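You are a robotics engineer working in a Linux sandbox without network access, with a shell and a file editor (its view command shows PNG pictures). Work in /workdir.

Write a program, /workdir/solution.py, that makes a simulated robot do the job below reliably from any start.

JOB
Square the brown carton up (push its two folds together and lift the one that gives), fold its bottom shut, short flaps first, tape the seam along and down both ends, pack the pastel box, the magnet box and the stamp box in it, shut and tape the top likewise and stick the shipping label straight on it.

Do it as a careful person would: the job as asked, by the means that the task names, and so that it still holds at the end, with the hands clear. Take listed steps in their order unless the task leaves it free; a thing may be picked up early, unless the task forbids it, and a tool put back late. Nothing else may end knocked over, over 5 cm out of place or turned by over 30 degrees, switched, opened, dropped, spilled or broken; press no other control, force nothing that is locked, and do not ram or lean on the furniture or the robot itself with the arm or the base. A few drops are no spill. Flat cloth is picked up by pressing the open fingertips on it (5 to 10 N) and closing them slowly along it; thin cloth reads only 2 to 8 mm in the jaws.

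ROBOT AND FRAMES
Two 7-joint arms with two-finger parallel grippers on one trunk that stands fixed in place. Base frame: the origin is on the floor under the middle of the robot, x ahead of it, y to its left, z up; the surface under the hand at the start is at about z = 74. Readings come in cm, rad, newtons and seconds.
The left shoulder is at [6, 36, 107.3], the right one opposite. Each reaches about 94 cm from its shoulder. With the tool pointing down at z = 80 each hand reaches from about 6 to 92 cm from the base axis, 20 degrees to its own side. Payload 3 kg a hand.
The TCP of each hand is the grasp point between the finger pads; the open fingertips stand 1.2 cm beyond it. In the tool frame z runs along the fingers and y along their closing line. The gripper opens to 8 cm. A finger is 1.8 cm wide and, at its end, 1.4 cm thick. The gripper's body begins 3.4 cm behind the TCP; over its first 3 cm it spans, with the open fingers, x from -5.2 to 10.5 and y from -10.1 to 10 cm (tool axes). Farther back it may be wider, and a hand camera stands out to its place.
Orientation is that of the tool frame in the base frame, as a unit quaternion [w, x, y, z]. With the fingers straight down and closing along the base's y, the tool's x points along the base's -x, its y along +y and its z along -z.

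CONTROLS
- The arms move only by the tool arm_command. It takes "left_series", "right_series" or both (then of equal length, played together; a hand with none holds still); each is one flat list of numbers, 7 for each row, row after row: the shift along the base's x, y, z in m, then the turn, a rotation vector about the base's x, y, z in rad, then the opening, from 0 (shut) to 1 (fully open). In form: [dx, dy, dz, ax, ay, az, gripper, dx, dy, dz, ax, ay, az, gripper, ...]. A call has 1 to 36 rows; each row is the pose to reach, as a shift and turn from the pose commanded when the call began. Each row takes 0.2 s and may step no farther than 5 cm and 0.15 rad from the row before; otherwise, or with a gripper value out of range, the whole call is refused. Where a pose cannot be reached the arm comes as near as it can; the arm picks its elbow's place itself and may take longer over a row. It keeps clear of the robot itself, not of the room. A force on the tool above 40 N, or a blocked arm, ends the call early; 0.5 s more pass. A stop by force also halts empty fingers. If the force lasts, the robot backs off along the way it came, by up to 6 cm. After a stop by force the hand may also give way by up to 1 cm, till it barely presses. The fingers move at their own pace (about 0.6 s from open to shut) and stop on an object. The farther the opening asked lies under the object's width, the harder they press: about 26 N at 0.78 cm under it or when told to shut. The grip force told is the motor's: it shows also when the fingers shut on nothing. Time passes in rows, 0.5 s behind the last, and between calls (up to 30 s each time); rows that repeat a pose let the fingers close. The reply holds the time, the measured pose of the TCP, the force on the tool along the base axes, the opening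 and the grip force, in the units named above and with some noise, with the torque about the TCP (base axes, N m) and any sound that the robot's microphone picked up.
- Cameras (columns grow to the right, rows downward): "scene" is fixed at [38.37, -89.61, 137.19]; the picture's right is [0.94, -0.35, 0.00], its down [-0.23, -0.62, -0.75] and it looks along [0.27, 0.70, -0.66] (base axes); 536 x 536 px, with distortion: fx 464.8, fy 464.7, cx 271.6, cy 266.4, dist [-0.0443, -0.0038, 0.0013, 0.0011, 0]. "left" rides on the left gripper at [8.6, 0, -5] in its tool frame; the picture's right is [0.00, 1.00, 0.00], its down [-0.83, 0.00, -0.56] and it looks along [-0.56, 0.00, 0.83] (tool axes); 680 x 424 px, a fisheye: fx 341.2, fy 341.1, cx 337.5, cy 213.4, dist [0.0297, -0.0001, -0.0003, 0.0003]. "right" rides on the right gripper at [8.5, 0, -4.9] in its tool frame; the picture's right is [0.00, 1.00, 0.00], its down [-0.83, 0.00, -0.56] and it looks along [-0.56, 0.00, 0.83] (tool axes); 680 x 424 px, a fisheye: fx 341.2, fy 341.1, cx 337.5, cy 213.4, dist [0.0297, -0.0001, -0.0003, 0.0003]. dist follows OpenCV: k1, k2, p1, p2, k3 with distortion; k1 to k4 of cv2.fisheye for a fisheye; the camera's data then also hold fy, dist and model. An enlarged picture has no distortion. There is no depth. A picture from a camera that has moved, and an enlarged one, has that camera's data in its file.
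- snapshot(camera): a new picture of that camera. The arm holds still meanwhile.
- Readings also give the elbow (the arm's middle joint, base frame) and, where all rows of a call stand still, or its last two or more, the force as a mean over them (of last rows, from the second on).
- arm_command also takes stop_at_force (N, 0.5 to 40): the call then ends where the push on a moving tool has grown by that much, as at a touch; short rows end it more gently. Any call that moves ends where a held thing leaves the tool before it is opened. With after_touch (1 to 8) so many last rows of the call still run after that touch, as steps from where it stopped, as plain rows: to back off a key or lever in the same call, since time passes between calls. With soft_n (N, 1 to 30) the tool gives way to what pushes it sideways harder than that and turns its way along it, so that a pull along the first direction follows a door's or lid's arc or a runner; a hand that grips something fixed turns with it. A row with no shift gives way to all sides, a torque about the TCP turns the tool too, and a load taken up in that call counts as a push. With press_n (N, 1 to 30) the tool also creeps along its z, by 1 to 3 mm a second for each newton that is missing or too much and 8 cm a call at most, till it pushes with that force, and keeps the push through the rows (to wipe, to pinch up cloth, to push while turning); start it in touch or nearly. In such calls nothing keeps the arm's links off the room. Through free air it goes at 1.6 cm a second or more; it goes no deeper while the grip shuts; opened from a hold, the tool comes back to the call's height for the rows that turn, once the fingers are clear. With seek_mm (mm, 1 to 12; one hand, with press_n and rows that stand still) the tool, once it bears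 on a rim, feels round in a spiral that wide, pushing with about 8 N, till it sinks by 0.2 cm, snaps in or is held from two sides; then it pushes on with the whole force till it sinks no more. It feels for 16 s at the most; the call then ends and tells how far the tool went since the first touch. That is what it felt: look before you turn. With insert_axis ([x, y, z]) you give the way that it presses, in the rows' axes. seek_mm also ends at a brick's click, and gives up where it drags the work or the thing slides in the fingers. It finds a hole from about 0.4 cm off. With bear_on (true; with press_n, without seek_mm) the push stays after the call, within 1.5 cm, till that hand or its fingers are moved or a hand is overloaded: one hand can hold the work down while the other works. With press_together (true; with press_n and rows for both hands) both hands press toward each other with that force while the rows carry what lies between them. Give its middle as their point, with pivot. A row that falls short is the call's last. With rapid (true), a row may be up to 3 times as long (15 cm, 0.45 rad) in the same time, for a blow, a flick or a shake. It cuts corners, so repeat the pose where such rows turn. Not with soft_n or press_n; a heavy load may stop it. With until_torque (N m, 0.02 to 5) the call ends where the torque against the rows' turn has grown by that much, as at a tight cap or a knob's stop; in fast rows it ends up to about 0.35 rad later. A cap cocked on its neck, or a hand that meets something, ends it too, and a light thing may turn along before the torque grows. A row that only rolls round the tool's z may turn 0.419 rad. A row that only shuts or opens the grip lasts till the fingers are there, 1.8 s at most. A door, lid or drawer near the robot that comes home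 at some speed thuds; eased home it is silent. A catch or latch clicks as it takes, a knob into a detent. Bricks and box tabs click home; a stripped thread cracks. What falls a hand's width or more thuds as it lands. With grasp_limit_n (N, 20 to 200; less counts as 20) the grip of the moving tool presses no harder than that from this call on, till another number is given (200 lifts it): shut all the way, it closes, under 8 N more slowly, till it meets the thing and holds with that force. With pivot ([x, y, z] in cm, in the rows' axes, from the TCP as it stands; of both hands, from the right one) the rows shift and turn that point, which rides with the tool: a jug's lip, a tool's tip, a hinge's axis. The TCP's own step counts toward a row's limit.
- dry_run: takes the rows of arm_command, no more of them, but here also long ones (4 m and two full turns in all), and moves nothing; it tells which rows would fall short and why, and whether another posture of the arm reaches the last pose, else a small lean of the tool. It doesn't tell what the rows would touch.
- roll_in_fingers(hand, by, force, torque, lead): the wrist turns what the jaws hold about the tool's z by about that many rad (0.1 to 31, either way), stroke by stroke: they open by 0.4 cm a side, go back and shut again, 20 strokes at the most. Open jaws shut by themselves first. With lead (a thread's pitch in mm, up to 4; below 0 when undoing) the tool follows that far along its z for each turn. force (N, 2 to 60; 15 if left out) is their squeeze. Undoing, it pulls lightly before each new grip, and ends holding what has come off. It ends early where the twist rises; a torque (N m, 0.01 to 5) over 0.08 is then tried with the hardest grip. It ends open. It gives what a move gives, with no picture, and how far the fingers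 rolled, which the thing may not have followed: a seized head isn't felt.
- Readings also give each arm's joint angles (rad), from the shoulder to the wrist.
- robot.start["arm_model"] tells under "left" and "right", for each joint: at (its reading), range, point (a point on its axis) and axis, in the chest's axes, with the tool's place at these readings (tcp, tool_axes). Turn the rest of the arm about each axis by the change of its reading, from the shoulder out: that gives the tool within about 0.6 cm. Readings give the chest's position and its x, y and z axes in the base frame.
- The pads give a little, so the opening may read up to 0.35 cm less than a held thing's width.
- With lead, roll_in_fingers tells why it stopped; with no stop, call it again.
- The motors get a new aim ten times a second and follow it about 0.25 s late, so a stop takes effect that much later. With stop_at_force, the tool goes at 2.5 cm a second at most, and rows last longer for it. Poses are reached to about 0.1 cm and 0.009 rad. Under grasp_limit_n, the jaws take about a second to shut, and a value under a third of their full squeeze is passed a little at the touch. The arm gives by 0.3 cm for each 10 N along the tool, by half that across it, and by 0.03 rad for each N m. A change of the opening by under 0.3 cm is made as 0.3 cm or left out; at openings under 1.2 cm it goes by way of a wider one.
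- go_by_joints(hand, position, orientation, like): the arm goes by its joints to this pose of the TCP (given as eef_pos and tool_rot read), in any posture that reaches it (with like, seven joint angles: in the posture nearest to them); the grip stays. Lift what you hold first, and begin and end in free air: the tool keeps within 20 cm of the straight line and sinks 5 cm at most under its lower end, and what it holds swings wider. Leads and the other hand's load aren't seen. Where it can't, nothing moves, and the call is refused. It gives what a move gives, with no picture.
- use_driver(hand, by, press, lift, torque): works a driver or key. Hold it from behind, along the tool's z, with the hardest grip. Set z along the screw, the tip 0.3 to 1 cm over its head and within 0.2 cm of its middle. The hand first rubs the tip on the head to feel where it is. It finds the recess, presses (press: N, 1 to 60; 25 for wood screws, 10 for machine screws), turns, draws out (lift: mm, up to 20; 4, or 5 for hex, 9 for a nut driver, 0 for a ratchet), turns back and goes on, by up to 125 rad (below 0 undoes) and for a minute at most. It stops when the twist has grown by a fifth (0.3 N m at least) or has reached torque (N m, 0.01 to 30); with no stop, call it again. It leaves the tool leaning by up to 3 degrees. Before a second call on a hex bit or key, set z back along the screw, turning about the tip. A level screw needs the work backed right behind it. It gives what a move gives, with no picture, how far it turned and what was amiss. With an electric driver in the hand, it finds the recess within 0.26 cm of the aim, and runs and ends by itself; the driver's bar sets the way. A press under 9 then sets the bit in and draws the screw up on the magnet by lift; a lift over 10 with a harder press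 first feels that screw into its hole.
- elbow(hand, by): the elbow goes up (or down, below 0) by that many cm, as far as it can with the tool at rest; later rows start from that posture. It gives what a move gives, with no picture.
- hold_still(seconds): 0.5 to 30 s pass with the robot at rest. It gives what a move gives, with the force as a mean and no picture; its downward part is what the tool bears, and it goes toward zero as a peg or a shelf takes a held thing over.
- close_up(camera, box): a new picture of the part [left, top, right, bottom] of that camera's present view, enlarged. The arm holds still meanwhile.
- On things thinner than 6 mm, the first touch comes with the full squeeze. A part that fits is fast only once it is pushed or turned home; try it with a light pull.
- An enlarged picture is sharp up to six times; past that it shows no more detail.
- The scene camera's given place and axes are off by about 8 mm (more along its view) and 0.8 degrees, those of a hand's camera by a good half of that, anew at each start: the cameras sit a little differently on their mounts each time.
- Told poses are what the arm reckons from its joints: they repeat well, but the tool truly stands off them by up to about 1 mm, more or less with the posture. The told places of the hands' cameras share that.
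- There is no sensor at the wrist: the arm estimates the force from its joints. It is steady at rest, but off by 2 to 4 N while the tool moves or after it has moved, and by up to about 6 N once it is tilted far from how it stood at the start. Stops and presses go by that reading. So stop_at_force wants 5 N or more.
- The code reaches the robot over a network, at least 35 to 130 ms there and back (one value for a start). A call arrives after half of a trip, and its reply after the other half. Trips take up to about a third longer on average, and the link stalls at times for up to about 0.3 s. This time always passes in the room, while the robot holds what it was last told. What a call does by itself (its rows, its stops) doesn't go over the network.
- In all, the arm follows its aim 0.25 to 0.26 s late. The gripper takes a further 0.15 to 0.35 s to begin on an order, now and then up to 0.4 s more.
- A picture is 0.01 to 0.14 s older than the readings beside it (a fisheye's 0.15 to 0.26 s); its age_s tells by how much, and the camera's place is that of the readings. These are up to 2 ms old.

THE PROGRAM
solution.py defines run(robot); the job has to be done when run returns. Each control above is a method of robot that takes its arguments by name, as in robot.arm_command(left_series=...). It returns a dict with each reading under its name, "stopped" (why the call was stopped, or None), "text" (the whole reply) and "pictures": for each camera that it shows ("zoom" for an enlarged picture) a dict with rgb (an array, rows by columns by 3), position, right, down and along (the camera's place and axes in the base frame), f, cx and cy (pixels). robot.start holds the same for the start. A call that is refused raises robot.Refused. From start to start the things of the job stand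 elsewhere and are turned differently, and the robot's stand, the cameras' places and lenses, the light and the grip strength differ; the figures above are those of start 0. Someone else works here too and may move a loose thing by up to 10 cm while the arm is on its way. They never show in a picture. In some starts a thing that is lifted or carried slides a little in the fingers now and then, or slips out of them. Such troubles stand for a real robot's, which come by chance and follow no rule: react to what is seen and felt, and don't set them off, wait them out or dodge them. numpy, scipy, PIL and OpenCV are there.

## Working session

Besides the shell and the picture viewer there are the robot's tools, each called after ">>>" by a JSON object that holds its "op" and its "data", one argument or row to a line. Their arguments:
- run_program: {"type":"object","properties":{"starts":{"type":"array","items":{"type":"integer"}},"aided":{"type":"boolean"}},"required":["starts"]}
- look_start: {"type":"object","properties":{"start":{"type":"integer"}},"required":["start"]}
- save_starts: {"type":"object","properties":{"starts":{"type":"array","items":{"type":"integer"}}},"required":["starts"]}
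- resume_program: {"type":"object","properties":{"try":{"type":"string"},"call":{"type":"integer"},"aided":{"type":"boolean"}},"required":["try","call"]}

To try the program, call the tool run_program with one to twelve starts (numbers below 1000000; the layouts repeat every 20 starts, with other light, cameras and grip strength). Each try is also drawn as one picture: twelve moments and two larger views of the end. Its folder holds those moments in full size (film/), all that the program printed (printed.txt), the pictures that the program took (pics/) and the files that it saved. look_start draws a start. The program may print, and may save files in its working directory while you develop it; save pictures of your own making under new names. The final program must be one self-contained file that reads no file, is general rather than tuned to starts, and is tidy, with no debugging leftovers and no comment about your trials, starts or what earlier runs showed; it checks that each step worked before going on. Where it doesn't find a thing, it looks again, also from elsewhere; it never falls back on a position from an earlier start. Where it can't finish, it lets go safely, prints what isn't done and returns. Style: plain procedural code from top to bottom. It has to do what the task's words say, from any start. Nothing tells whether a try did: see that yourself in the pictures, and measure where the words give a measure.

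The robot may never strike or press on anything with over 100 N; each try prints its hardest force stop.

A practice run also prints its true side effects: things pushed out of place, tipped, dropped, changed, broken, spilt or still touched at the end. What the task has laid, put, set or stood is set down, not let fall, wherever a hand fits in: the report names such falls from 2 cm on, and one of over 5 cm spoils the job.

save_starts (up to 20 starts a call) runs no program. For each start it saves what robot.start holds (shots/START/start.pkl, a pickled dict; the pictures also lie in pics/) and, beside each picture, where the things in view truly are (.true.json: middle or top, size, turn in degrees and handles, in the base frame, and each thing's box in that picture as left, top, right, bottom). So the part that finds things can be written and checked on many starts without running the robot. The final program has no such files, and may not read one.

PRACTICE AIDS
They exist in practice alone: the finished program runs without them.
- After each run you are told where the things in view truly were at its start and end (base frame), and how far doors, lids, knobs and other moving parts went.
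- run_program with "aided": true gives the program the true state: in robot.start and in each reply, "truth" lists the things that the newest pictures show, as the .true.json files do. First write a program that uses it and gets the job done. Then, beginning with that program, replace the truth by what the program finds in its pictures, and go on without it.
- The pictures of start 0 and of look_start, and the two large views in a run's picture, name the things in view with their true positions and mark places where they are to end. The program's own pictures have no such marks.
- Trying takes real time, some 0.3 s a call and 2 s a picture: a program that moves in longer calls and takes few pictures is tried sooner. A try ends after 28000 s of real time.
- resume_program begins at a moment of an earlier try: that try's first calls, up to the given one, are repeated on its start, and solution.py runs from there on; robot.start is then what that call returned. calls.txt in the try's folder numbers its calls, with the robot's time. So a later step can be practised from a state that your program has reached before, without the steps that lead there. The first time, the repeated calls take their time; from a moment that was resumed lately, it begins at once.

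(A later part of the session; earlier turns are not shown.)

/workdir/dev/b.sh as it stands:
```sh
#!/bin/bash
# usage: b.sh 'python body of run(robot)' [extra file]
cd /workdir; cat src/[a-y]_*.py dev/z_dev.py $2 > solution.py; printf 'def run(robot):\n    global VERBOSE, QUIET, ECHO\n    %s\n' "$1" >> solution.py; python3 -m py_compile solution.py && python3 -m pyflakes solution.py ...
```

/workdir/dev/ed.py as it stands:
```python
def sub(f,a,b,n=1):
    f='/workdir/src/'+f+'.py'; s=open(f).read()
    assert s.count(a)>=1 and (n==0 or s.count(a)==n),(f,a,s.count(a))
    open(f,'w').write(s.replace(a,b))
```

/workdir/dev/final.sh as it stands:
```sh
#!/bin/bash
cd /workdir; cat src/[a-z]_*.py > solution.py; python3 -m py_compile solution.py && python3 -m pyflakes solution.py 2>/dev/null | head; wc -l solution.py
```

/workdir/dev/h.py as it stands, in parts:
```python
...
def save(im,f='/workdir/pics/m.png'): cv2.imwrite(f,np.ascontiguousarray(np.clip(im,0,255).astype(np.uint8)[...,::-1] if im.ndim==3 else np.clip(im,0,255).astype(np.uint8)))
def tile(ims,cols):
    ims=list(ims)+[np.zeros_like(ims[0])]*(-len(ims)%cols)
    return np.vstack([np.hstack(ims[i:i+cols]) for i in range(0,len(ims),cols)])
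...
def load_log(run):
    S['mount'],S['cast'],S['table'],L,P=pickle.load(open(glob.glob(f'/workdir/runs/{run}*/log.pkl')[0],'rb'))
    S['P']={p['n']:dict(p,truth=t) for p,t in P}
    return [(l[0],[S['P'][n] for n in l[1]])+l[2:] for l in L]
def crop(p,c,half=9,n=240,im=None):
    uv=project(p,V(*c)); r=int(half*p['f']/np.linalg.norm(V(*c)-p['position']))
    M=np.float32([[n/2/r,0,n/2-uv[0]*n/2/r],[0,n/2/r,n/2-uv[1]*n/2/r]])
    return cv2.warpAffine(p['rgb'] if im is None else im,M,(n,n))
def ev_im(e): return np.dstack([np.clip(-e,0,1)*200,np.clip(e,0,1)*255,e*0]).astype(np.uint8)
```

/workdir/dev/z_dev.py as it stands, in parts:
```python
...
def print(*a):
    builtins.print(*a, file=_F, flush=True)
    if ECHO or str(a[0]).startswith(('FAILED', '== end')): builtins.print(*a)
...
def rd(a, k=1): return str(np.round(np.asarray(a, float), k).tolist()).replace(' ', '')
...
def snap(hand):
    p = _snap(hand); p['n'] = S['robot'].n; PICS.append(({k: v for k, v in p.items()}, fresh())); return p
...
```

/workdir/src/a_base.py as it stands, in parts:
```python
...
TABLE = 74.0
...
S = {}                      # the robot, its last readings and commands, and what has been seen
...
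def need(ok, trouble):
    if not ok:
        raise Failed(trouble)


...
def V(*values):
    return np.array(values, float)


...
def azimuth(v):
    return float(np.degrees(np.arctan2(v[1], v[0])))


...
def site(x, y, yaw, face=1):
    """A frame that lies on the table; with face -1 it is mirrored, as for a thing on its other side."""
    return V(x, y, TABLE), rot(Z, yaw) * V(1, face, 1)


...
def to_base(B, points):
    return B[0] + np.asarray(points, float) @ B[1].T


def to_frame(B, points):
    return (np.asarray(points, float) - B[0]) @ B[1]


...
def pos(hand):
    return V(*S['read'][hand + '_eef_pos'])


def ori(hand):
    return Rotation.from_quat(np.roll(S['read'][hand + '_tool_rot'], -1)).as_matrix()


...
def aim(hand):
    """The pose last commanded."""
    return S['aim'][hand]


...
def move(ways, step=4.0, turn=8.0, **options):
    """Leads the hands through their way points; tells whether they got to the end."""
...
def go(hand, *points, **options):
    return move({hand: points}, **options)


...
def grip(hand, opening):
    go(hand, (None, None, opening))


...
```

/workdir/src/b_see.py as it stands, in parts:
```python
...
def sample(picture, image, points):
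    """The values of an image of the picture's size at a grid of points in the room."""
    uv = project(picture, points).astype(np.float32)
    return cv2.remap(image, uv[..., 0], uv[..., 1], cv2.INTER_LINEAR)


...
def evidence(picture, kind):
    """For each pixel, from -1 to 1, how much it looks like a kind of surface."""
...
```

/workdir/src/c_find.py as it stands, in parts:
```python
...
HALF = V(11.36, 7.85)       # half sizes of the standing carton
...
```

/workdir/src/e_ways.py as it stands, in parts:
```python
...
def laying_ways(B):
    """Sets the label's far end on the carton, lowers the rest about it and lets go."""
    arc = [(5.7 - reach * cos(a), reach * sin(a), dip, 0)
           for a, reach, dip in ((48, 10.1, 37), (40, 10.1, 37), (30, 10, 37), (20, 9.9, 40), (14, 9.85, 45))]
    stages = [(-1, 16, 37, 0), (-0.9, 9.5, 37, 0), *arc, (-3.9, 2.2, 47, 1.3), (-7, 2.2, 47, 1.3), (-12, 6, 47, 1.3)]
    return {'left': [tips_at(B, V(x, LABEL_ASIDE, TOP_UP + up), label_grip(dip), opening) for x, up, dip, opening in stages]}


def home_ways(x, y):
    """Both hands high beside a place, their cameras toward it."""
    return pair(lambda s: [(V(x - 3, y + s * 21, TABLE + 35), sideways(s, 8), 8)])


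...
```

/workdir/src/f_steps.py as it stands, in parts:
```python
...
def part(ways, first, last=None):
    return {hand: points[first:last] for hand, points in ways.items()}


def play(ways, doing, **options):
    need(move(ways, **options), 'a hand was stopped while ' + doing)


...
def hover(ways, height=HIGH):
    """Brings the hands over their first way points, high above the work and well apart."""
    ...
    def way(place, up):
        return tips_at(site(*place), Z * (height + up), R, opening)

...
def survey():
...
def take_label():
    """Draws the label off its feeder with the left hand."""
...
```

```bash
cd /workdir; grep -n "MOVED ship\|SLID ship\|find_label\|find_sheet" runs/077_start5/log.txt | tail -12; tail -25 runs/077_start5/calls.txt | cut -c1-150 | head -5; sed -n '530,540p' runs/077_start5/calls.txt | cut -c1-200; for r in 075_start6 075_start19 ; do grep "ship" runs/$r/log.txt | tail -14; done
```

```text
4:  #529 find_label: shippi [60.7,16.4,-12.0] err [0.1,0.0,0.0] z81.5 tilt0
9:   #535 MOVED shipping l [60.6,16.4,81.5]>[59.5,16.7,83.6] yaw -102>-102 tilt 72
21:  #549 find_sheet: shippi [75.2,-17.6,44.2] err [16.8,-34.5,56.2] z83.9 tilt87
525 878.8 s go_by_joints
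526 879.6 s arm_command
527 882.3 s arm_command
528 883.4 s hold_still
529 883.5 s snapshot
530 887.5 s go_by_joints
531 888.7 s arm_command
532 890.7 s arm_command
533 892.9 s arm_command
534 895.8 s arm_command
535 898.4 s arm_command
536 899.2 s arm_command
537 904.4 s arm_command
538 908.7 s arm_command
539 912.9 s arm_command
540 914.2 s arm_command
  #23 find_label: shippi [59.5,16.6,0.9] err [0.0,-0.1,-0.1] z81.5 tilt0
   #54 MOVED shipping l [59.5,16.7,81.5]>[59.3,17.4,81.5] yaw -89>-93 tilt 0
  #509 find_label: shippi [59.3,17.3,-2.4] err [-0.0,-0.1,0.6] z81.5 tilt0
   #515 MOVED shipping l [59.3,17.4,81.5]>[59.6,17.4,82.7] yaw -93>-93 tilt 0
   #521 MOVED shipping l [54.8,-20.2,85.8]>[54.2,-20.1,84.6] yaw -89>-89 tilt 2
  #529 find_sheet: shippi [54.3,-20.1,0.9] err [0.1,-0.0,-0.1] z84.6 tilt2
  #560 find_sheet: shippi [54.2,-20.1,1.3] err [-0.1,-0.0,0.3] z84.5 tilt1
  #24 find_label: shippi [77.3,8.8,-6.4] err [-0.1,0.0,0.6] z81.5 tilt0
  #622 find_label: shippi [77.3,8.8,-6.6] err [-0.1,-0.0,0.4] z81.5 tilt0
   #628 MOVED shipping l [77.4,8.8,81.5]>[77.0,8.9,83.6] yaw -97>-97 tilt 36
   #634 MOVED shipping l [58.3,-20.5,85.8]>[58.0,-20.5,84.5] yaw -89>-89 tilt 0
  #642 find_sheet: shippi [58.1,-20.5,0.6] err [0.1,-0.0,-0.4] z84.5 tilt0
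  #672 find_sheet: shippi [58.1,-20.5,0.6] err [0.1,-0.0,-0.4] z84.5 tilt0
```

```bash
cd /workdir/dev; python3 - <<'E'
from ed import sub
sub('f_steps','''            move(part(ways, 2, 5), step=0.15)
            grip('left', 0)
            if move(part(ways, 5), step=0.9):
''','''            for way in ways['left'][2:5]:
                go('left', way, step=0.15)
                grip('left', way[2])
            if move(part(ways, 5), step=0.9):
''')
E
cat > x.py <<'E'
def x1():
    survey()
    take_label()
    def t():
        r = S['robot'].snapshot(camera='scene'); t=[t for t in r.get('truth') or [] if 'ship' in t['name']]
        if t: print('LABEL', rd(to_frame((pos('left'), ori('left')), V(*t[0]['centre'])),2), t[0]['yaw'], t[0]['tilt'], 'hand', round(azimuth(ori('left')[:,2])-90,1))
    t()
    B = site(57, -22, 0); S['carton'] = V(57,-22,0)
    ways = laying_ways(B)
    play(part(ways, 0, 1), 'carrying the label', step=2.5, turn=6)
    hover({'right': home_ways(57, -22)['right']})
    snap('right'); snap('left'); t()
E
cd ..; dev/b.sh 'ECHO=False; dev_run(robot,[x1])' dev/x.py
```

```text
(no output)
```

>>> {"op": "run_program", "data": {
  "starts": [5,7,19,0,2,8,9,10],
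  "aided": true
}}

```text
start 5: the program ran to its end; ended at 74 s after 48 calls; force stops 0; side effects: parcel label is still touched; picture: runs/080_start5/film.png
truly, at the start (base frame, cm): brown carton middle [44.4, -17.1, 74.2], turned -86.0 degrees; pastel box middle [47.3, 29.1, 75.3], turned -138.0 degrees; brown carton inside top [39.9, -17.4, 81.8], turned -86.0 degrees; magnet box middle [33.0, 13.7, 75.6], turned 149.0 degrees; stamp box middle [47.8, 6.9, 75.8], turned 152.0 degrees; shipping label middle [60.6, 16.4, 81.5], turned -102.0 degrees; brown carton back top flap middle [54.3, -31.5, 75.1], turned to 0.0 degrees (shut 90.0, open 0.0); carton leaflet middle [83.0, -25.0, 87.3], turned -88.0 degrees; label feeder middle [63.2, 15.9, 77.7], turned -102.0 degrees; brown carton back wall middle [45.4, -32.1, 75.1], turned to 178.0 degrees (shut 90.0, open 0.0); brown carton front top flap middle [53.2, -16.5, 74.2], turned to 0.0 degrees (shut 90.0, open 0.0); brown carton right wall middle [45.7, -35.6, 74.4], turned to 2.0 degrees (shut 90.0, open 0.0); brown carton left top flap middle [52.6, -13.0, 74.8], turned to 0.0 degrees (shut 90.0, open 0.0); red tape gun middle [47.9, -50.6, 76.9], turned 10.0 degrees; brown carton left wall middle [44.1, -13.6, 74.8], turned to 2.0 degrees (shut 90.0, open 0.0); brown carton back bottom flap middle [36.5, -32.7, 75.1], turned to 0.0 degrees (shut 90.0, open 0.0)
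truly, at the end (base frame, cm): pastel box middle [47.3, 29.1, 75.3], turned -138.0 degrees; brown carton inside top [39.9, -17.4, 81.8], turned -86.0 degrees; magnet box middle [33.0, 13.7, 75.6], turned 149.0 degrees; stamp box middle [47.8, 6.9, 75.8], turned 152.0 degrees; shipping label middle [58.9, -18.8, 97.1], turned -90.0 degrees; brown carton left top flap middle [52.6, -13.0, 74.8], turned to 0.0 degrees (shut 90.0, open 0.0); brown carton front top flap middle [53.2, -16.5, 74.2], turned to 0.0 degrees (shut 90.0, open 0.0); brown carton left wall middle [44.1, -13.6, 74.8], turned to 2.0 degrees (shut 90.0, open 0.0); brown carton back top flap middle [54.3, -31.5, 75.1], turned to 0.0 degrees (shut 90.0, open 0.0); brown carton back wall middle [45.4, -32.1, 75.1], turned to 178.0 degrees (shut 90.0, open 0.0); brown carton right top flap middle [54.1, -35.0, 74.4], turned to -0.0 degrees (shut 90.0, open 0.0); brown carton left bottom flap middle [35.7, -14.2, 74.8], turned to 0.0 degrees (shut 90.0, open 0.0); brown carton right wall middle [45.7, -35.6, 74.4], turned to 2.0 degrees (shut 90.0, open 0.0); red tape gun middle [47.9, -50.6, 76.9], turned 10.0 degrees; brown carton front bottom flap middle [35.5, -17.7, 74.2], turned to 0.0 degrees (shut 90.0, open 0.0); carton leaflet middle [83.0, -25.0, 87.3], turned -88.0 degrees
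truly, parts that move: brown carton back top flap turns from 90 (shut) to 0 (open) degrees: 0 at the start, 0 to 0 on the way, 0 at the end; brown carton back wall turns from 90 (shut) to 0 (open) degrees: 178 at the start, 178 to 178 on the way, 178 at the end; brown carton front top flap turns from 90 (shut) to 0 (open) degrees: 0 at the start, 0 to 0 on the way, 0 at the end; brown carton right wall turns from 90 (shut) to 0 (open) degrees: 2 at the start, 2 to 2 on the way, 2 at the end; brown carton left top flap turns from 90 (shut) to 0 (open) degrees: 0 at the start, 0 to 0 on the way, 0 at the end; brown carton left wall turns from 90 (shut) to 0 (open) degrees: 2 at the start, 2 to 2 on the way, 2 at the end; brown carton back bottom flap turns from 90 (shut) to 0 (open) degrees: 0 at the start, 0 to 0 on the way, 0 at the end; brown carton right bottom flap turns from 90 (shut) to 0 (open) degrees: -0 at the start, -0 to -0 on the way, -0 at the end
== end at call 48 t=74

start 7: the program ran to its end; ended at 73 s after 48 calls; force stops 0; side effects: parcel label is still touched; picture: runs/080_start7/film.png
truly, at the start (base frame, cm): brown carton middle [57.1, -17.6, 74.2], turned -83.0 degrees; pastel box middle [62.3, -0.2, 75.3], turned -12.0 degrees; brown carton inside top [52.7, -18.1, 81.8], turned -83.0 degrees; magnet box middle [58.1, 22.9, 75.6], turned 68.0 degrees; stamp box middle [50.0, 12.1, 75.8], turned -159.0 degrees; shipping label middle [73.7, 6.7, 81.5], turned -95.0 degrees; brown carton back bottom flap middle [50.2, -33.5, 75.1], turned to 0.0 degrees (shut 90.0, open 0.0); brown carton back wall middle [59.0, -32.4, 75.1], turned to 178.0 degrees (shut 90.0, open 0.0); brown carton front bottom flap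 middle [48.3, -18.7, 74.2], turned to 0.0 degrees (shut 90.0, open 0.0); brown carton left bottom flap middle [48.3, -15.1, 74.8], turned to 0.0 degrees (shut 90.0, open 0.0); brown carton left wall middle [56.7, -14.1, 74.8], turned to 2.0 degrees (shut 90.0, open 0.0); brown carton right bottom flap middle [51.0, -37.0, 74.4], turned to -0.0 degrees (shut 90.0, open 0.0); brown carton right wall middle [59.4, -36.0, 74.4], turned to 2.0 degrees (shut 90.0, open 0.0); brown carton back top flap middle [67.8, -31.4, 75.1], turned to 0.0 degrees (shut 90.0, open 0.0); brown carton front top flap middle [66.0, -16.5, 74.2], turned to 0.0 degrees (shut 90.0, open 0.0); brown carton left top flap middle [65.1, -13.0, 74.8], turned to 0.0 degrees (shut 90.0, open 0.0)
truly, at the end (base frame, cm): brown carton middle [57.1, -17.6, 74.2], turned -83.0 degrees; pastel box middle [62.3, -0.2, 75.3], turned -12.0 degrees; brown carton inside top [52.7, -18.1, 81.8], turned -83.0 degrees; magnet box middle [58.1, 22.9, 75.6], turned 68.0 degrees; stamp box middle [50.0, 12.1, 75.8], turned -159.0 degrees; shipping label middle [58.9, -18.7, 97.1], turned -90.0 degrees; brown carton left wall middle [56.7, -14.1, 74.8], turned to 2.0 degrees (shut 90.0, open 0.0); brown carton left bottom flap middle [48.3, -15.1, 74.8], turned to 0.0 degrees (shut 90.0, open 0.0); brown carton front bottom flap middle [48.3, -18.7, 74.2], turned to 0.0 degrees (shut 90.0, open 0.0); brown carton left top flap middle [65.1, -13.0, 74.8], turned to 0.0 degrees (shut 90.0, open 0.0); brown carton front top flap middle [66.0, -16.5, 74.2], turned to 0.0 degrees (shut 90.0, open 0.0); brown carton back wall middle [59.0, -32.4, 75.1], turned to 178.0 degrees (shut 90.0, open 0.0); brown carton back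 bottom flap middle [50.2, -33.5, 75.1], turned to 0.0 degrees (shut 90.0, open 0.0); brown carton back top flap middle [67.8, -31.4, 75.1], turned to 0.0 degrees (shut 90.0, open 0.0); brown carton right wall middle [59.4, -36.0, 74.4], turned to 2.0 degrees (shut 90.0, open 0.0); brown carton right bottom flap middle [51.0, -37.0, 74.4], turned to -0.0 degrees (shut 90.0, open 0.0)
truly, parts that move: brown carton back bottom flap turns from 90 (shut) to 0 (open) degrees: 0 at the start, 0 to 0 on the way, 0 at the end; brown carton back wall turns from 90 (shut) to 0 (open) degrees: 178 at the start, 178 to 178 on the way, 178 at the end; brown carton front bottom flap turns from 90 (shut) to 0 (open) degrees: 0 at the start, 0 to 0 on the way, 0 at the end; brown carton left bottom flap turns from 90 (shut) to 0 (open) degrees: 0 at the start, 0 to 0 on the way, 0 at the end; brown carton left wall turns from 90 (shut) to 0 (open) degrees: 2 at the start, 2 to 2 on the way, 2 at the end; brown carton right bottom flap turns from 90 (shut) to 0 (open) degrees: -0 at the start, -0 to -0 on the way, -0 at the end; brown carton right wall turns from 90 (shut) to 0 (open) degrees: 2 at the start, 2 to 2 on the way, 2 at the end; brown carton back top flap turns from 90 (shut) to 0 (open) degrees: 0 at the start, 0 to 0 on the way, 0 at the end
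== end at call 48 t=73

start 19: the program ran to its end; ended at 76 s after 49 calls; force stops 0; side effects: parcel label is still touched; picture: runs/080_start19/film.png
truly, at the start (base frame, cm): brown carton middle [58.3, -21.7, 74.2], turned -52.0 degrees; pastel box middle [58.0, 13.3, 75.3], turned -16.0 degrees; brown carton inside top [54.8, -24.4, 81.8], turned -52.0 degrees; magnet box middle [53.3, -1.8, 75.6], turned 17.0 degrees; stamp box middle [80.0, -11.6, 75.8], turned 124.0 degrees; shipping label middle [77.4, 8.8, 81.5], turned -97.0 degrees; label feeder middle [79.9, 8.5, 77.7], turned -97.0 degrees; brown carton front bottom flap middle [51.3, -27.1, 74.2], turned to 0.0 degrees (shut 90.0, open 0.0); brown carton back bottom flap middle [60.5, -38.9, 75.1], turned to 0.0 degrees (shut 90.0, open 0.0); brown carton left bottom flap middle [49.4, -24.1, 74.8], turned to 0.0 degrees (shut 90.0, open 0.0); brown carton left top flap middle [62.9, -13.7, 74.8], turned to 0.0 degrees (shut 90.0, open 0.0); brown carton right bottom flap middle [62.9, -41.5, 74.4], turned to -0.0 degrees (shut 90.0, open 0.0); brown carton back wall middle [67.5, -33.5, 75.1], turned to 178.0 degrees (shut 90.0, open 0.0); brown carton left wall middle [56.2, -18.9, 74.8], turned to 2.0 degrees (shut 90.0, open 0.0); brown carton front top flap middle [65.3, -16.2, 74.2], turned to 0.0 degrees (shut 90.0, open 0.0); red tape gun middle [62.9, -60.6, 76.9], turned 10.0 degrees
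truly, at the end (base frame, cm): brown carton middle [58.3, -21.7, 74.2], turned -52.0 degrees; pastel box middle [58.0, 13.3, 75.3], turned -16.0 degrees; brown carton inside top [54.8, -24.4, 81.8], turned -52.0 degrees; magnet box middle [53.3, -1.8, 75.6], turned 17.0 degrees; stamp box middle [80.0, -11.6, 75.8], turned 124.0 degrees; shipping label middle [59.0, -18.6, 97.1], turned -89.0 degrees; brown carton left wall middle [56.2, -18.9, 74.8], turned to 2.0 degrees (shut 90.0, open 0.0); brown carton left bottom flap middle [49.4, -24.1, 74.8], turned to 0.0 degrees (shut 90.0, open 0.0); brown carton left top flap middle [62.9, -13.7, 74.8], turned to 0.0 degrees (shut 90.0, open 0.0); brown carton front bottom flap middle [51.3, -27.1, 74.2], turned to 0.0 degrees (shut 90.0, open 0.0); brown carton front top flap middle [65.3, -16.2, 74.2], turned to 0.0 degrees (shut 90.0, open 0.0); brown carton back wall middle [67.5, -33.5, 75.1], turned to 178.0 degrees (shut 90.0, open 0.0); brown carton back bottom flap middle [60.5, -38.9, 75.1], turned to 0.0 degrees (shut 90.0, open 0.0); brown carton back top flap middle [74.5, -28.1, 75.1], turned to 0.0 degrees (shut 90.0, open 0.0); brown carton right bottom flap middle [62.9, -41.5, 74.4], turned to -0.0 degrees (shut 90.0, open 0.0); red tape gun middle [62.9, -60.6, 76.9], turned 10.0 degrees
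truly, parts that move: brown carton front bottom flap turns from 90 (shut) to 0 (open) degrees: 0 at the start, 0 to 0 on the way, 0 at the end; brown carton back bottom flap turns from 90 (shut) to 0 (open) degrees: 0 at the start, 0 to 0 on the way, 0 at the end; brown carton left bottom flap turns from 90 (shut) to 0 (open) degrees: 0 at the start, 0 to 0 on the way, 0 at the end; brown carton left top flap turns from 90 (shut) to 0 (open) degrees: 0 at the start, 0 to 0 on the way, 0 at the end; brown carton right bottom flap turns from 90 (shut) to 0 (open) degrees: -0 at the start, -0 to -0 on the way, -0 at the end; brown carton back wall turns from 90 (shut) to 0 (open) degrees: 178 at the start, 178 to 178 on the way, 178 at the end; brown carton left wall turns from 90 (shut) to 0 (open) degrees: 2 at the start, 2 to 2 on the way, 2 at the end; brown carton front top flap turns from 90 (shut) to 0 (open) degrees: 0 at the start, 0 to 0 on the way, 0 at the end
== end at call 49 t=76

start 0: the program ran to its end; ended at 69 s after 48 calls; force stops 0; side effects: parcel label is still touched; picture: runs/080_start0/film.png
truly, at the start (base frame, cm): brown carton middle [61.0, -26.5, 74.2], turned -90.0 degrees; pastel box middle [48.6, -7.0, 75.3], turned 79.0 degrees; brown carton inside top [56.6, -26.5, 81.8], turned -90.0 degrees; magnet box middle [56.2, 10.5, 75.6], turned -86.0 degrees; stamp box middle [58.4, -8.4, 75.8], turned 36.0 degrees; shipping label middle [72.0, 2.5, 81.5], turned -90.0 degrees; label feeder middle [74.6, 2.5, 77.7], turned -90.0 degrees; brown carton back bottom flap middle [52.1, -41.5, 75.1], turned to 0.0 degrees (shut 90.0, open 0.0); brown carton back wall middle [61.0, -41.5, 75.1], turned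 to 178.0 degrees (shut 90.0, open 0.0); brown carton right bottom flap middle [52.5, -45.0, 74.4], turned to -0.0 degrees (shut 90.0, open 0.0); brown carton right wall middle [61.0, -45.0, 74.4], turned to 2.0 degrees (shut 90.0, open 0.0); brown carton back top flap middle [69.9, -41.5, 75.1], turned to 0.0 degrees (shut 90.0, open 0.0); brown carton right top flap middle [69.5, -45.0, 74.4], turned to -0.0 degrees (shut 90.0, open 0.0); brown carton front bottom flap middle [52.1, -26.5, 74.2], turned to 0.0 degrees (shut 90.0, open 0.0); brown carton left bottom flap middle [52.5, -23.0, 74.8], turned to 0.0 degrees (shut 90.0, open 0.0); brown carton left wall middle [61.0, -23.0, 74.8], turned to 2.0 degrees (shut 90.0, open 0.0)
truly, at the end (base frame, cm): brown carton middle [61.0, -26.5, 74.2], turned -90.0 degrees; pastel box middle [48.6, -7.0, 75.3], turned 79.0 degrees; brown carton inside top [56.6, -26.5, 81.8], turned -90.0 degrees; magnet box middle [56.2, 10.5, 75.6], turned -86.0 degrees; stamp box middle [58.4, -8.4, 75.8], turned 36.0 degrees; shipping label middle [59.2, -18.8, 96.9], turned -90.0 degrees; brown carton left bottom flap middle [52.5, -23.0, 74.8], turned to 0.0 degrees (shut 90.0, open 0.0); brown carton left wall middle [61.0, -23.0, 74.8], turned to 2.0 degrees (shut 90.0, open 0.0); brown carton front bottom flap middle [52.1, -26.5, 74.2], turned to 0.0 degrees (shut 90.0, open 0.0); brown carton left top flap middle [69.5, -23.0, 74.8], turned to 0.0 degrees (shut 90.0, open 0.0); brown carton front top flap middle [69.9, -26.5, 74.2], turned to 0.0 degrees (shut 90.0, open 0.0); brown carton back bottom flap middle [52.1, -41.5, 75.1], turned to 0.0 degrees (shut 90.0, open 0.0); brown carton right bottom flap middle [52.5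, -45.0, 74.4], turned to -0.0 degrees (shut 90.0, open 0.0); brown carton back wall middle [61.0, -41.5, 75.1], turned to 178.0 degrees (shut 90.0, open 0.0); brown carton right wall middle [61.0, -45.0, 74.4], turned to 2.0 degrees (shut 90.0, open 0.0); label feeder middle [74.6, 2.5, 77.7], turned -90.0 degrees
truly, parts that move: brown carton back bottom flap turns from 90 (shut) to 0 (open) degrees: 0 at the start, 0 to 0 on the way, 0 at the end; brown carton back wall turns from 90 (shut) to 0 (open) degrees: 178 at the start, 178 to 178 on the way, 178 at the end; brown carton right bottom flap turns from 90 (shut) to 0 (open) degrees: -0 at the start, -0 to -0 on the way, -0 at the end; brown carton right wall turns from 90 (shut) to 0 (open) degrees: 2 at the start, 2 to 2 on the way, 2 at the end; brown carton back top flap turns from 90 (shut) to 0 (open) degrees: 0 at the start, 0 to 0 on the way, 0 at the end; brown carton right top flap turns from 90 (shut) to 0 (open) degrees: -0 at the start, -0 to -0 on the way, -0 at the end; brown carton front bottom flap turns from 90 (shut) to 0 (open) degrees: 0 at the start, 0 to 0 on the way, 0 at the end; brown carton left bottom flap turns from 90 (shut) to 0 (open) degrees: 0 at the start, 0 to 0 on the way, 0 at the end
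== end at call 48 t=69

start 2: the program ran to its end; ended at 71 s after 48 calls; force stops 0; side effects: parcel label is still touched; picture: runs/080_start2/film.png
truly, at the start (base frame, cm): brown carton middle [66.5, -19.9, 74.2], turned -98.0 degrees; pastel box middle [56.4, 0.9, 75.3], turned -178.0 degrees; brown carton inside top [62.1, -19.2, 81.8], turned -98.0 degrees; magnet box middle [54.5, 11.5, 75.6], turned 116.0 degrees; stamp box middle [80.7, -0.2, 75.8], turned 51.0 degrees; shipping label middle [78.7, 15.3, 81.5], turned -106.0 degrees; brown carton back bottom flap middle [55.5, -33.4, 75.1], turned to 0.0 degrees (shut 90.0, open 0.0); brown carton right bottom flap middle [55.4, -36.9, 74.4], turned to -0.0 degrees (shut 90.0, open 0.0); brown carton back wall middle [64.3, -34.7, 75.1], turned to 178.0 degrees (shut 90.0, open 0.0); brown carton right wall middle [63.8, -38.2, 74.4], turned to 2.0 degrees (shut 90.0, open 0.0); label feeder middle [81.2, 14.5, 77.7], turned -106.0 degrees; brown carton front bottom flap middle [57.7, -18.6, 74.2], turned to 0.0 degrees (shut 90.0, open 0.0); brown carton back top flap middle [73.1, -36.0, 75.1], turned to 0.0 degrees (shut 90.0, open 0.0); brown carton right top flap middle [72.2, -39.4, 74.4], turned to -0.0 degrees (shut 90.0, open 0.0); brown carton left bottom flap middle [58.6, -15.2, 74.8], turned to 0.0 degrees (shut 90.0, open 0.0); red tape gun middle [67.9, -55.6, 76.9], turned 10.0 degrees
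truly, at the end (base frame, cm): brown carton middle [66.5, -19.9, 74.2], turned -98.0 degrees; pastel box middle [56.4, 0.9, 75.3], turned -178.0 degrees; brown carton inside top [62.1, -19.2, 81.8], turned -98.0 degrees; magnet box middle [54.5, 11.5, 75.6], turned 116.0 degrees; stamp box middle [80.7, -0.2, 75.8], turned 51.0 degrees; shipping label middle [59.0, -18.7, 97.1], turned -90.0 degrees; brown carton left bottom flap middle [58.6, -15.2, 74.8], turned to 0.0 degrees (shut 90.0, open 0.0); brown carton front bottom flap middle [57.7, -18.6, 74.2], turned to 0.0 degrees (shut 90.0, open 0.0); brown carton left wall middle [67.0, -16.4, 74.8], turned to 2.0 degrees (shut 90.0, open 0.0); brown carton back bottom flap middle [55.5, -33.4, 75.1], turned to 0.0 degrees (shut 90.0, open 0.0); brown carton back wall middle [64.3, -34.7, 75.1], turned to 178.0 degrees (shut 90.0, open 0.0); brown carton right bottom flap middle [55.4, -36.9, 74.4], turned to -0.0 degrees (shut 90.0, open 0.0); brown carton left top flap middle [75.4, -17.7, 74.8], turned to 0.0 degrees (shut 90.0, open 0.0); brown carton front top flap middle [75.3, -21.2, 74.2], turned to 0.0 degrees (shut 90.0, open 0.0); brown carton right wall middle [63.8, -38.2, 74.4], turned to 2.0 degrees (shut 90.0, open 0.0); brown carton back top flap middle [73.1, -36.0, 75.1], turned to 0.0 degrees (shut 90.0, open 0.0)
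truly, parts that move: brown carton back bottom flap turns from 90 (shut) to 0 (open) degrees: 0 at the start, 0 to 0 on the way, 0 at the end; brown carton right bottom flap turns from 90 (shut) to 0 (open) degrees: -0 at the start, -0 to -0 on the way, -0 at the end; brown carton back wall turns from 90 (shut) to 0 (open) degrees: 178 at the start, 178 to 178 on the way, 178 at the end; brown carton right wall turns from 90 (shut) to 0 (open) degrees: 2 at the start, 2 to 2 on the way, 2 at the end; brown carton front bottom flap turns from 90 (shut) to 0 (open) degrees: 0 at the start, 0 to 0 on the way, 0 at the end; brown carton back top flap turns from 90 (shut) to 0 (open) degrees: 0 at the start, 0 to 0 on the way, 0 at the end; brown carton right top flap turns from 90 (shut) to 0 (open) degrees: -0 at the start, -0 to -0 on the way, -0 at the end; brown carton left bottom flap turns from 90 (shut) to 0 (open) degrees: 0 at the start, 0 to 0 on the way, 0 at the end
== end at call 48 t=71

start 8: the program ran to its end; ended at 75 s after 50 calls; force stops 0; side effects: parcel label is still touched; picture: runs/080_start8/film.png
truly, at the start (base frame, cm): brown carton middle [66.4, -23.8, 74.2], turned -80.0 degrees; pastel box middle [49.0, -0.8, 75.3], turned -114.0 degrees; brown carton inside top [62.0, -24.5, 81.8], turned -80.0 degrees; magnet box middle [82.3, -2.8, 75.6], turned -77.0 degrees; stamp box middle [66.1, -5.0, 75.8], turned -25.0 degrees; shipping label middle [68.6, 13.4, 81.5], turned -100.0 degrees; brown carton left bottom flap middle [57.4, -21.8, 74.8], turned to 0.0 degrees (shut 90.0, open 0.0); brown carton front bottom flap middle [57.6, -25.3, 74.2], turned to 0.0 degrees (shut 90.0, open 0.0); brown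 carton back bottom flap middle [60.2, -40.1, 75.1], turned to 0.0 degrees (shut 90.0, open 0.0); brown carton left wall middle [65.7, -20.3, 74.8], turned to 2.0 degrees (shut 90.0, open 0.0); brown carton right bottom flap middle [61.2, -43.5, 74.4], turned to -0.0 degrees (shut 90.0, open 0.0); brown carton back wall middle [69.0, -38.5, 75.1], turned to 178.0 degrees (shut 90.0, open 0.0); brown carton right wall middle [69.6, -42.0, 74.4], turned to 2.0 degrees (shut 90.0, open 0.0); brown carton left top flap middle [74.1, -18.8, 74.8], turned to 0.0 degrees (shut 90.0, open 0.0); brown carton front top flap middle [75.1, -22.2, 74.2], turned to 0.0 degrees (shut 90.0, open 0.0); brown carton back top flap middle [77.7, -37.0, 75.1], turned to 0.0 degrees (shut 90.0, open 0.0)
truly, at the end (base frame, cm): brown carton middle [66.4, -23.8, 74.2], turned -80.0 degrees; pastel box middle [49.0, -0.8, 75.3], turned -114.0 degrees; brown carton inside top [62.0, -24.5, 81.8], turned -80.0 degrees; magnet box middle [82.3, -2.8, 75.6], turned -77.0 degrees; stamp box middle [66.1, -5.0, 75.8], turned -25.0 degrees; shipping label middle [58.9, -18.9, 97.2], turned -90.0 degrees; brown carton left bottom flap middle [57.4, -21.8, 74.8], turned to 0.0 degrees (shut 90.0, open 0.0); brown carton front bottom flap middle [57.6, -25.3, 74.2], turned to 0.0 degrees (shut 90.0, open 0.0); brown carton left wall middle [65.7, -20.3, 74.8], turned to 2.0 degrees (shut 90.0, open 0.0); brown carton left top flap middle [74.1, -18.8, 74.8], turned to 0.0 degrees (shut 90.0, open 0.0); brown carton front top flap middle [75.1, -22.2, 74.2], turned to 0.0 degrees (shut 90.0, open 0.0); brown carton back bottom flap middle [60.2, -40.1, 75.1], turned to 0.0 degrees (shut 90.0,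 open 0.0); brown carton right bottom flap middle [61.2, -43.5, 74.4], turned to -0.0 degrees (shut 90.0, open 0.0); brown carton back wall middle [69.0, -38.5, 75.1], turned to 178.0 degrees (shut 90.0, open 0.0); brown carton right wall middle [69.6, -42.0, 74.4], turned to 2.0 degrees (shut 90.0, open 0.0); red tape gun middle [62.9, -60.6, 76.9], turned 10.0 degrees
truly, parts that move: brown carton left bottom flap turns from 90 (shut) to 0 (open) degrees: 0 at the start, 0 to 0 on the way, 0 at the end; brown carton front bottom flap turns from 90 (shut) to 0 (open) degrees: 0 at the start, 0 to 0 on the way, 0 at the end; brown carton back bottom flap turns from 90 (shut) to 0 (open) degrees: 0 at the start, 0 to 0 on the way, 0 at the end; brown carton left wall turns from 90 (shut) to 0 (open) degrees: 2 at the start, 2 to 2 on the way, 2 at the end; brown carton right bottom flap turns from 90 (shut) to 0 (open) degrees: -0 at the start, -0 to -0 on the way, -0 at the end; brown carton back wall turns from 90 (shut) to 0 (open) degrees: 178 at the start, 178 to 178 on the way, 178 at the end; brown carton right wall turns from 90 (shut) to 0 (open) degrees: 2 at the start, 2 to 2 on the way, 2 at the end; brown carton left top flap turns from 90 (shut) to 0 (open) degrees: 0 at the start, 0 to 0 on the way, 0 at the end
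== end at call 49 t=75

start 9: the program ran to its end; ended at 106 s after 71 calls; force stops 0; side effects: none; picture: runs/080_start9/film.png
truly, at the start (base frame, cm): brown carton middle [48.6, -16.7, 74.2], turned -102.0 degrees; pastel box middle [40.9, 2.9, 75.3], turned 172.0 degrees; brown carton inside top [44.2, -15.7, 81.8], turned -102.0 degrees; magnet box middle [41.7, 13.3, 75.6], turned 80.0 degrees; stamp box middle [52.5, 6.2, 75.8], turned -83.0 degrees; shipping label middle [63.8, 10.7, 81.5], turned -97.0 degrees; label feeder middle [66.4, 10.4, 77.7], turned -97.0 degrees; brown carton back top flap middle [54.1, -33.2, 75.1], turned to 0.0 degrees (shut 90.0, open 0.0); brown carton front top flap middle [57.3, -18.5, 74.2], turned to 0.0 degrees (shut 90.0, open 0.0); brown carton back wall middle [45.4, -31.3, 75.1], turned to 178.0 degrees (shut 90.0, open 0.0); carton leaflet middle [79.9, -29.4, 87.3], turned -99.0 degrees; brown carton left top flap middle [57.6, -15.0, 74.8], turned to 0.0 degrees (shut 90.0, open 0.0); brown carton left wall middle [49.3, -13.2, 74.8], turned to 2.0 degrees (shut 90.0, open 0.0); brown carton back bottom flap middle [36.8, -29.5, 75.1], turned to 0.0 degrees (shut 90.0, open 0.0); brown carton front bottom flap middle [39.9, -14.8, 74.2], turned to 0.0 degrees (shut 90.0, open 0.0); brown carton left bottom flap middle [41.0, -11.5, 74.8], turned to 0.0 degrees (shut 90.0, open 0.0)
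truly, at the end (base frame, cm): brown carton middle [48.6, -16.7, 74.2], turned -102.0 degrees; pastel box middle [40.9, 2.9, 75.3], turned 172.0 degrees; brown carton inside top [44.2, -15.7, 81.8], turned -102.0 degrees; magnet box middle [41.6, 13.4, 75.6], turned 80.0 degrees; stamp box middle [52.5, 6.2, 75.8], turned -83.0 degrees; shipping label middle [63.8, 10.7, 81.5], turned -97.0 degrees; label feeder middle [66.4, 10.4, 77.7], turned -97.0 degrees; brown carton left bottom flap middle [41.0, -11.5, 74.8], turned to 0.0 degrees (shut 90.0, open 0.0); brown carton left wall middle [49.3, -13.2, 74.8], turned to 2.0 degrees (shut 90.0, open 0.0); brown carton front bottom flap middle [39.9, -14.8, 74.2], turned to 0.0 degrees (shut 90.0, open 0.0); brown carton left top flap middle [57.6, -15.0, 74.8], turned to 0.0 degrees (shut 90.0, open 0.0); brown carton front top flap middle [57.3, -18.5, 74.2], turned to 0.0 degrees (shut 90.0, open 0.0); red tape gun middle [47.9, -55.6, 76.9], turned 10.0 degrees; brown carton right bottom flap middle [36.4, -33.0, 74.4], turned to -0.0 degrees (shut 90.0, open 0.0); brown carton right wall middle [44.7, -34.8, 74.4], turned to 2.0 degrees (shut 90.0, open 0.0); brown carton back bottom flap middle [36.8, -29.5, 75.1], turned to 0.0 degrees (shut 90.0, open 0.0)
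truly, parts that move: brown carton back top flap turns from 90 (shut) to 0 (open) degrees: 0 at the start, 0 to 0 on the way, 0 at the end; brown carton front top flap turns from 90 (shut) to 0 (open) degrees: 0 at the start, 0 to 0 on the way, 0 at the end; brown carton back wall turns from 90 (shut) to 0 (open) degrees: 178 at the start, 178 to 178 on the way, 178 at the end; brown carton left top flap turns from 90 (shut) to 0 (open) degrees: 0 at the start, 0 to 0 on the way, 0 at the end; brown carton left wall turns from 90 (shut) to 0 (open) degrees: 2 at the start, 2 to 2 on the way, 2 at the end; brown carton back bottom flap turns from 90 (shut) to 0 (open) degrees: 0 at the start, 0 to 0 on the way, 0 at the end; brown carton front bottom flap turns from 90 (shut) to 0 (open) degrees: 0 at the start, 0 to 0 on the way, 0 at the end; brown carton left bottom flap turns from 90 (shut) to 0 (open) degrees: 0 at the start, 0 to 0 on the way, 0 at the end
FAILED at call 70 x1>take_label <run_path>.Failed: the label could not be taken raise Failed('the label could not be taken')

start 10: the program ran to its end; ended at 71 s after 48 calls; force stops 0; side effects: parcel label is still touched; picture: runs/080_start10/film.png
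truly, at the start (base frame, cm): brown carton middle [58.3, -29.0, 74.2], turned -91.0 degrees; pastel box middle [49.4, 5.3, 75.3], turned 70.0 degrees; brown carton inside top [53.8, -28.9, 81.8], turned -91.0 degrees; magnet box middle [69.8, -8.0, 75.6], turned -27.0 degrees; stamp box middle [51.1, -11.0, 75.8], turned -20.0 degrees; shipping label middle [64.3, 4.0, 81.5], turned -84.0 degrees; label feeder middle [66.9, 4.2, 77.7], turned -84.0 degrees; brown carton front bottom flap middle [49.4, -28.9, 74.2], turned to 0.0 degrees (shut 90.0, open 0.0); brown carton left bottom flap middle [49.8, -25.4, 74.8], turned to 0.0 degrees (shut 90.0, open 0.0); brown carton back bottom flap middle [49.2, -43.9, 75.1], turned to 0.0 degrees (shut 90.0, open 0.0); brown carton left wall middle [58.3, -25.5, 74.8], turned to 2.0 degrees (shut 90.0, open 0.0); brown carton back wall middle [58.1, -44.0, 75.1], turned to 178.0 degrees (shut 90.0, open 0.0); brown carton right bottom flap middle [49.6, -47.4, 74.4], turned to -0.0 degrees (shut 90.0, open 0.0); brown carton right wall middle [58.1, -47.5, 74.4], turned to 2.0 degrees (shut 90.0, open 0.0); brown carton left top flap middle [66.8, -25.5, 74.8], turned to 0.0 degrees (shut 90.0, open 0.0); brown carton front top flap middle [67.2, -29.1, 74.2], turned to 0.0 degrees (shut 90.0, open 0.0)
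truly, at the end (base frame, cm): brown carton middle [58.3, -29.0, 74.2], turned -91.0 degrees; pastel box middle [49.4, 5.3, 75.3], turned 70.0 degrees; brown carton inside top [53.8, -28.9, 81.8], turned -91.0 degrees; magnet box middle [69.8, -8.0, 75.6], turned -27.0 degrees; stamp box middle [51.1, -11.0, 75.8], turned -20.0 degrees; shipping label middle [58.8, -18.7, 97.1], turned -90.0 degrees; brown carton left wall middle [58.3, -25.5, 74.8], turned to 2.0 degrees (shut 90.0, open 0.0); brown carton left bottom flap middle [49.8, -25.4, 74.8], turned to 0.0 degrees (shut 90.0, open 0.0); brown carton front bottom flap middle [49.4, -28.9, 74.2], turned to 0.0 degrees (shut 90.0, open 0.0); brown carton left top flap middle [66.8, -25.5, 74.8], turned to 0.0 degrees (shut 90.0, open 0.0); brown carton front top flap middle [67.2, -29.1, 74.2], turned to 0.0 degrees (shut 90.0, open 0.0); brown carton back wall middle [58.1, -44.0, 75.1], turned to 178.0 degrees (shut 90.0, open 0.0); brown carton back bottom flap middle [49.2, -43.9, 75.1], turned to 0.0 degrees (shut 90.0, open 0.0); label feeder middle [66.9, 4.2, 77.7], turned -84.0 degrees; brown carton right wall middle [58.1, -47.5, 74.4], turned to 2.0 degrees (shut 90.0, open 0.0); brown carton right bottom flap middle [49.6, -47.4, 74.4], turned to -0.0 degrees (shut 90.0, open 0.0)
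truly, parts that move: brown carton front bottom flap turns from 90 (shut) to 0 (open) degrees: 0 at the start, 0 to 0 on the way, 0 at the end; brown carton left bottom flap turns from 90 (shut) to 0 (open) degrees: 0 at the start, 0 to 0 on the way, 0 at the end; brown carton back bottom flap turns from 90 (shut) to 0 (open) degrees: 0 at the start, 0 to 0 on the way, 0 at the end; brown carton left wall turns from 90 (shut) to 0 (open) degrees: 2 at the start, 2 to 2 on the way, 2 at the end; brown carton back wall turns from 90 (shut) to 0 (open) degrees: 178 at the start, 178 to 178 on the way, 178 at the end; brown carton right bottom flap turns from 90 (shut) to 0 (open) degrees: -0 at the start, -0 to -0 on the way, -0 at the end; brown carton right wall turns from 90 (shut) to 0 (open) degrees: 2 at the start, 2 to 2 on the way, 2 at the end; brown carton left top flap turns from 90 (shut) to 0 (open) degrees: 0 at the start, 0 to 0 on the way, 0 at the end
== end at call 48 t=71
```

```bash
cd /workdir; grep -h "LABEL\|MOVED ship" runs/080*/log.txt | cut -c1-120; cat > dev/t.py <<'E'
from h import *
ims=[]
for n in (5,7,19,0):
    load_log(f'080_start{n}'); ks=sorted(S['P']); r,l=S['P'][ks[-2]],S['P'][ks[-1]]
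    c=l['tcp']+l['tool'][:,2]*5
    ims+= [crop(r,c,11),crop(r,c,11,im=ev_im(evidence(r,'label'))),crop(l,c,9)]
save(tile(ims,6))
E
cd dev; python3 t.py
```

```text
   #36 MOVED shipping l [72.0,2.5,81.5]>[72.3,2.5,82.0] yaw -90>-90 tilt 7
   #38 MOVED shipping l [72.3,2.5,82.0]>[71.9,2.4,83.5] yaw -90>-90 tilt 33
LABEL [-0.09,-0.87,5.96] -90.0 48 hand -90.0
LABEL [-0.11,-0.92,5.94] -90.0 49 hand -90.0
   #36 MOVED shipping l [64.3,4.0,81.5]>[64.4,4.0,82.1] yaw -84>-84 tilt 0
   #38 MOVED shipping l [64.4,4.0,82.1]>[64.6,4.0,82.6] yaw -84>-84 tilt 0
LABEL [-0.01,-0.9,5.52] -84.0 49 hand -83.5
LABEL [-0.02,-0.99,5.49] -90.0 49 hand -90.0
   #37 MOVED shipping l [77.4,8.8,81.5]>[77.5,8.8,82.2] yaw -97>-97 tilt 0
   #39 MOVED shipping l [77.5,8.8,82.2]>[77.7,8.8,82.6] yaw -97>-97 tilt 1
LABEL [0.06,-0.81,5.59] -97.0 49 hand -97.5
LABEL [0.07,-0.88,5.64] -89.0 49 hand -90.0
   #36 MOVED shipping l [78.7,15.3,81.5]>[78.7,15.2,82.1] yaw -106>-106 tilt 0
   #38 MOVED shipping l [78.7,15.2,82.1]>[78.3,15.4,83.7] yaw -106>-106 tilt 37
LABEL [0.02,-0.84,5.53] -106.0 48 hand -105.9
LABEL [-0.01,-0.88,5.63] -90.0 49 hand -90.0
   #36 MOVED shipping l [60.6,16.4,81.5]>[60.7,16.4,82.1] yaw -102>-102 tilt 0
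   #38 MOVED shipping l [60.7,16.4,82.1]>[60.9,16.4,82.6] yaw -102>-102 tilt 0
LABEL [-0.13,-0.91,5.43] -102.0 49 hand -101.5
LABEL [-0.1,-0.9,5.57] -90.0 49 hand -90.1
   #36 MOVED shipping l [73.7,6.7,81.5]>[73.8,6.7,82.1] yaw -95>-95 tilt 0
   #38 MOVED shipping l [73.8,6.7,82.1]>[73.6,6.7,83.2] yaw -95>-95 tilt 33
LABEL [-0.02,-0.95,5.63] -95.0 49 hand -94.9
LABEL [-0.02,-0.91,5.58] -90.0 49 hand -89.8
   #37 MOVED shipping l [68.6,13.4,81.5]>[68.7,13.4,82.1] yaw -100>-100 tilt 0
   #39 MOVED shipping l [68.7,13.4,82.1]>[68.3,13.5,83.4] yaw -100>-100 tilt 36
LABEL [-0.16,-0.83,5.45] -100.0 49 hand -100.1
LABEL [-0.15,-0.93,5.52] -90.0 49 hand -90.2
```

View /workdir/pics/m.png

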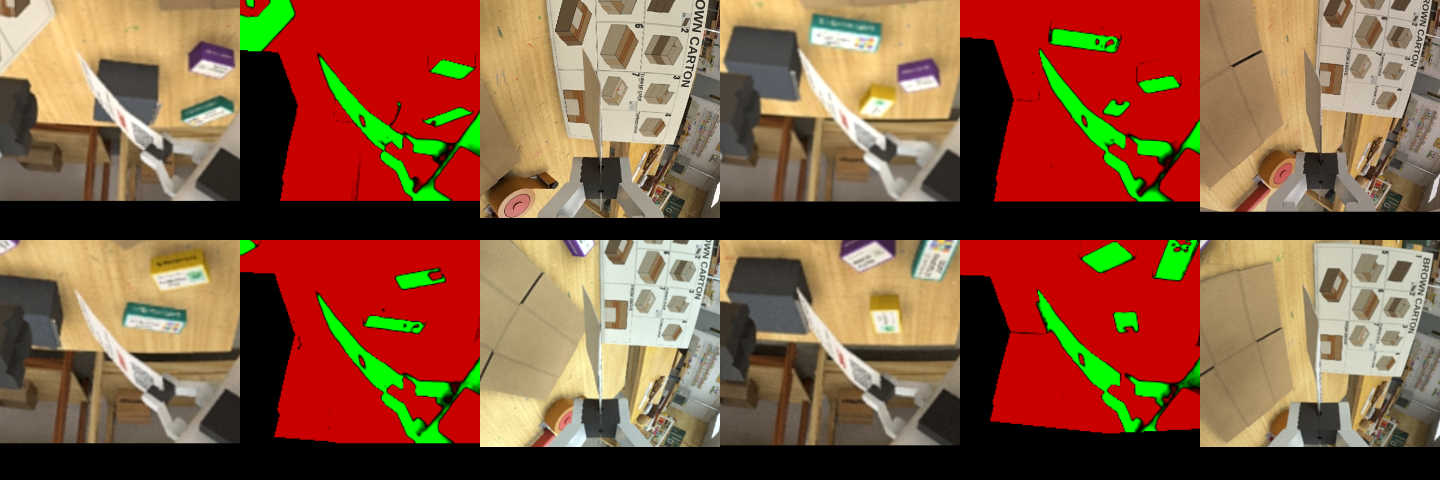

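```bash
cd /workdir/dev; python3 - <<'E'
from ed import sub
sub('f_steps','''def take_label():
    """Draws the label off its feeder with the left hand."""
''','''def take_label(B):
    """Draws the label off its feeder with the left hand and brings it over the carton."""
''')
sub('f_steps','''            if move(part(ways, 5), step=0.9):
                return
''','''            if move(part(ways, 5), step=0.9) and move(part(laying_ways(B), 0, 1), step=2.5, turn=6):
                hover({'right': home_ways(*(B[0][:2] + V(12, -3)))['right']})
                if label_hangs(snap('right'), aim('left')):
                    return
''')
sub('f_steps','''    take_label()
    ways = laying_ways(B)
    play(part(ways, 0, 2), 'carrying the label', step=2.5, turn=6)
    move(part(ways, 2, -3), step=0.5)
''','''    take_label(B)
    ways = laying_ways(B)
    play(part(ways, 1, 2), 'lowering the label', step=2.5)
    move(part(ways, 2, -3), step=0.5)
''')
sub('f_steps','''        need(place is not None, 'the label is not on the carton')
''','''        need(place is not None and np.all(np.abs(to_frame(B, V(*place[:2], TABLE))[:2]) < HALF - 2), 'the label is not on the carton')
''')
sub('c_find','''def find_label(pictures):''','''def label_hangs(picture, tool):
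    """Whether the label shows beyond the fingertips of the other hand, from which it droops a little."""
    across, along = np.meshgrid(np.arange(-3, 3.1, 0.3), np.arange(3, 9.1, 0.3))
    points = to_base(tool, np.stack([across, 0.5 - 0.26 * along, along], -1))
    return np.mean(sample(picture, evidence(picture, 'label'), points) > 0) > 0.35


def find_label(pictures):''')
E
echo "_wrap('label_hangs', lambda r, p, tool: str(r) + ' %.2f' % np.mean(sample(p, evidence(p, 'label'), to_base(tool, np.stack((lambda a, b: [a, 0.5 - 0.26 * b, b])(*np.meshgrid(np.arange(-3, 3.1, 0.3), np.arange(3, 9.1, 0.3))), -1))) > 0))" >> z_dev.py
cd ..; dev/final.sh
```

```text
1740 solution.py
```

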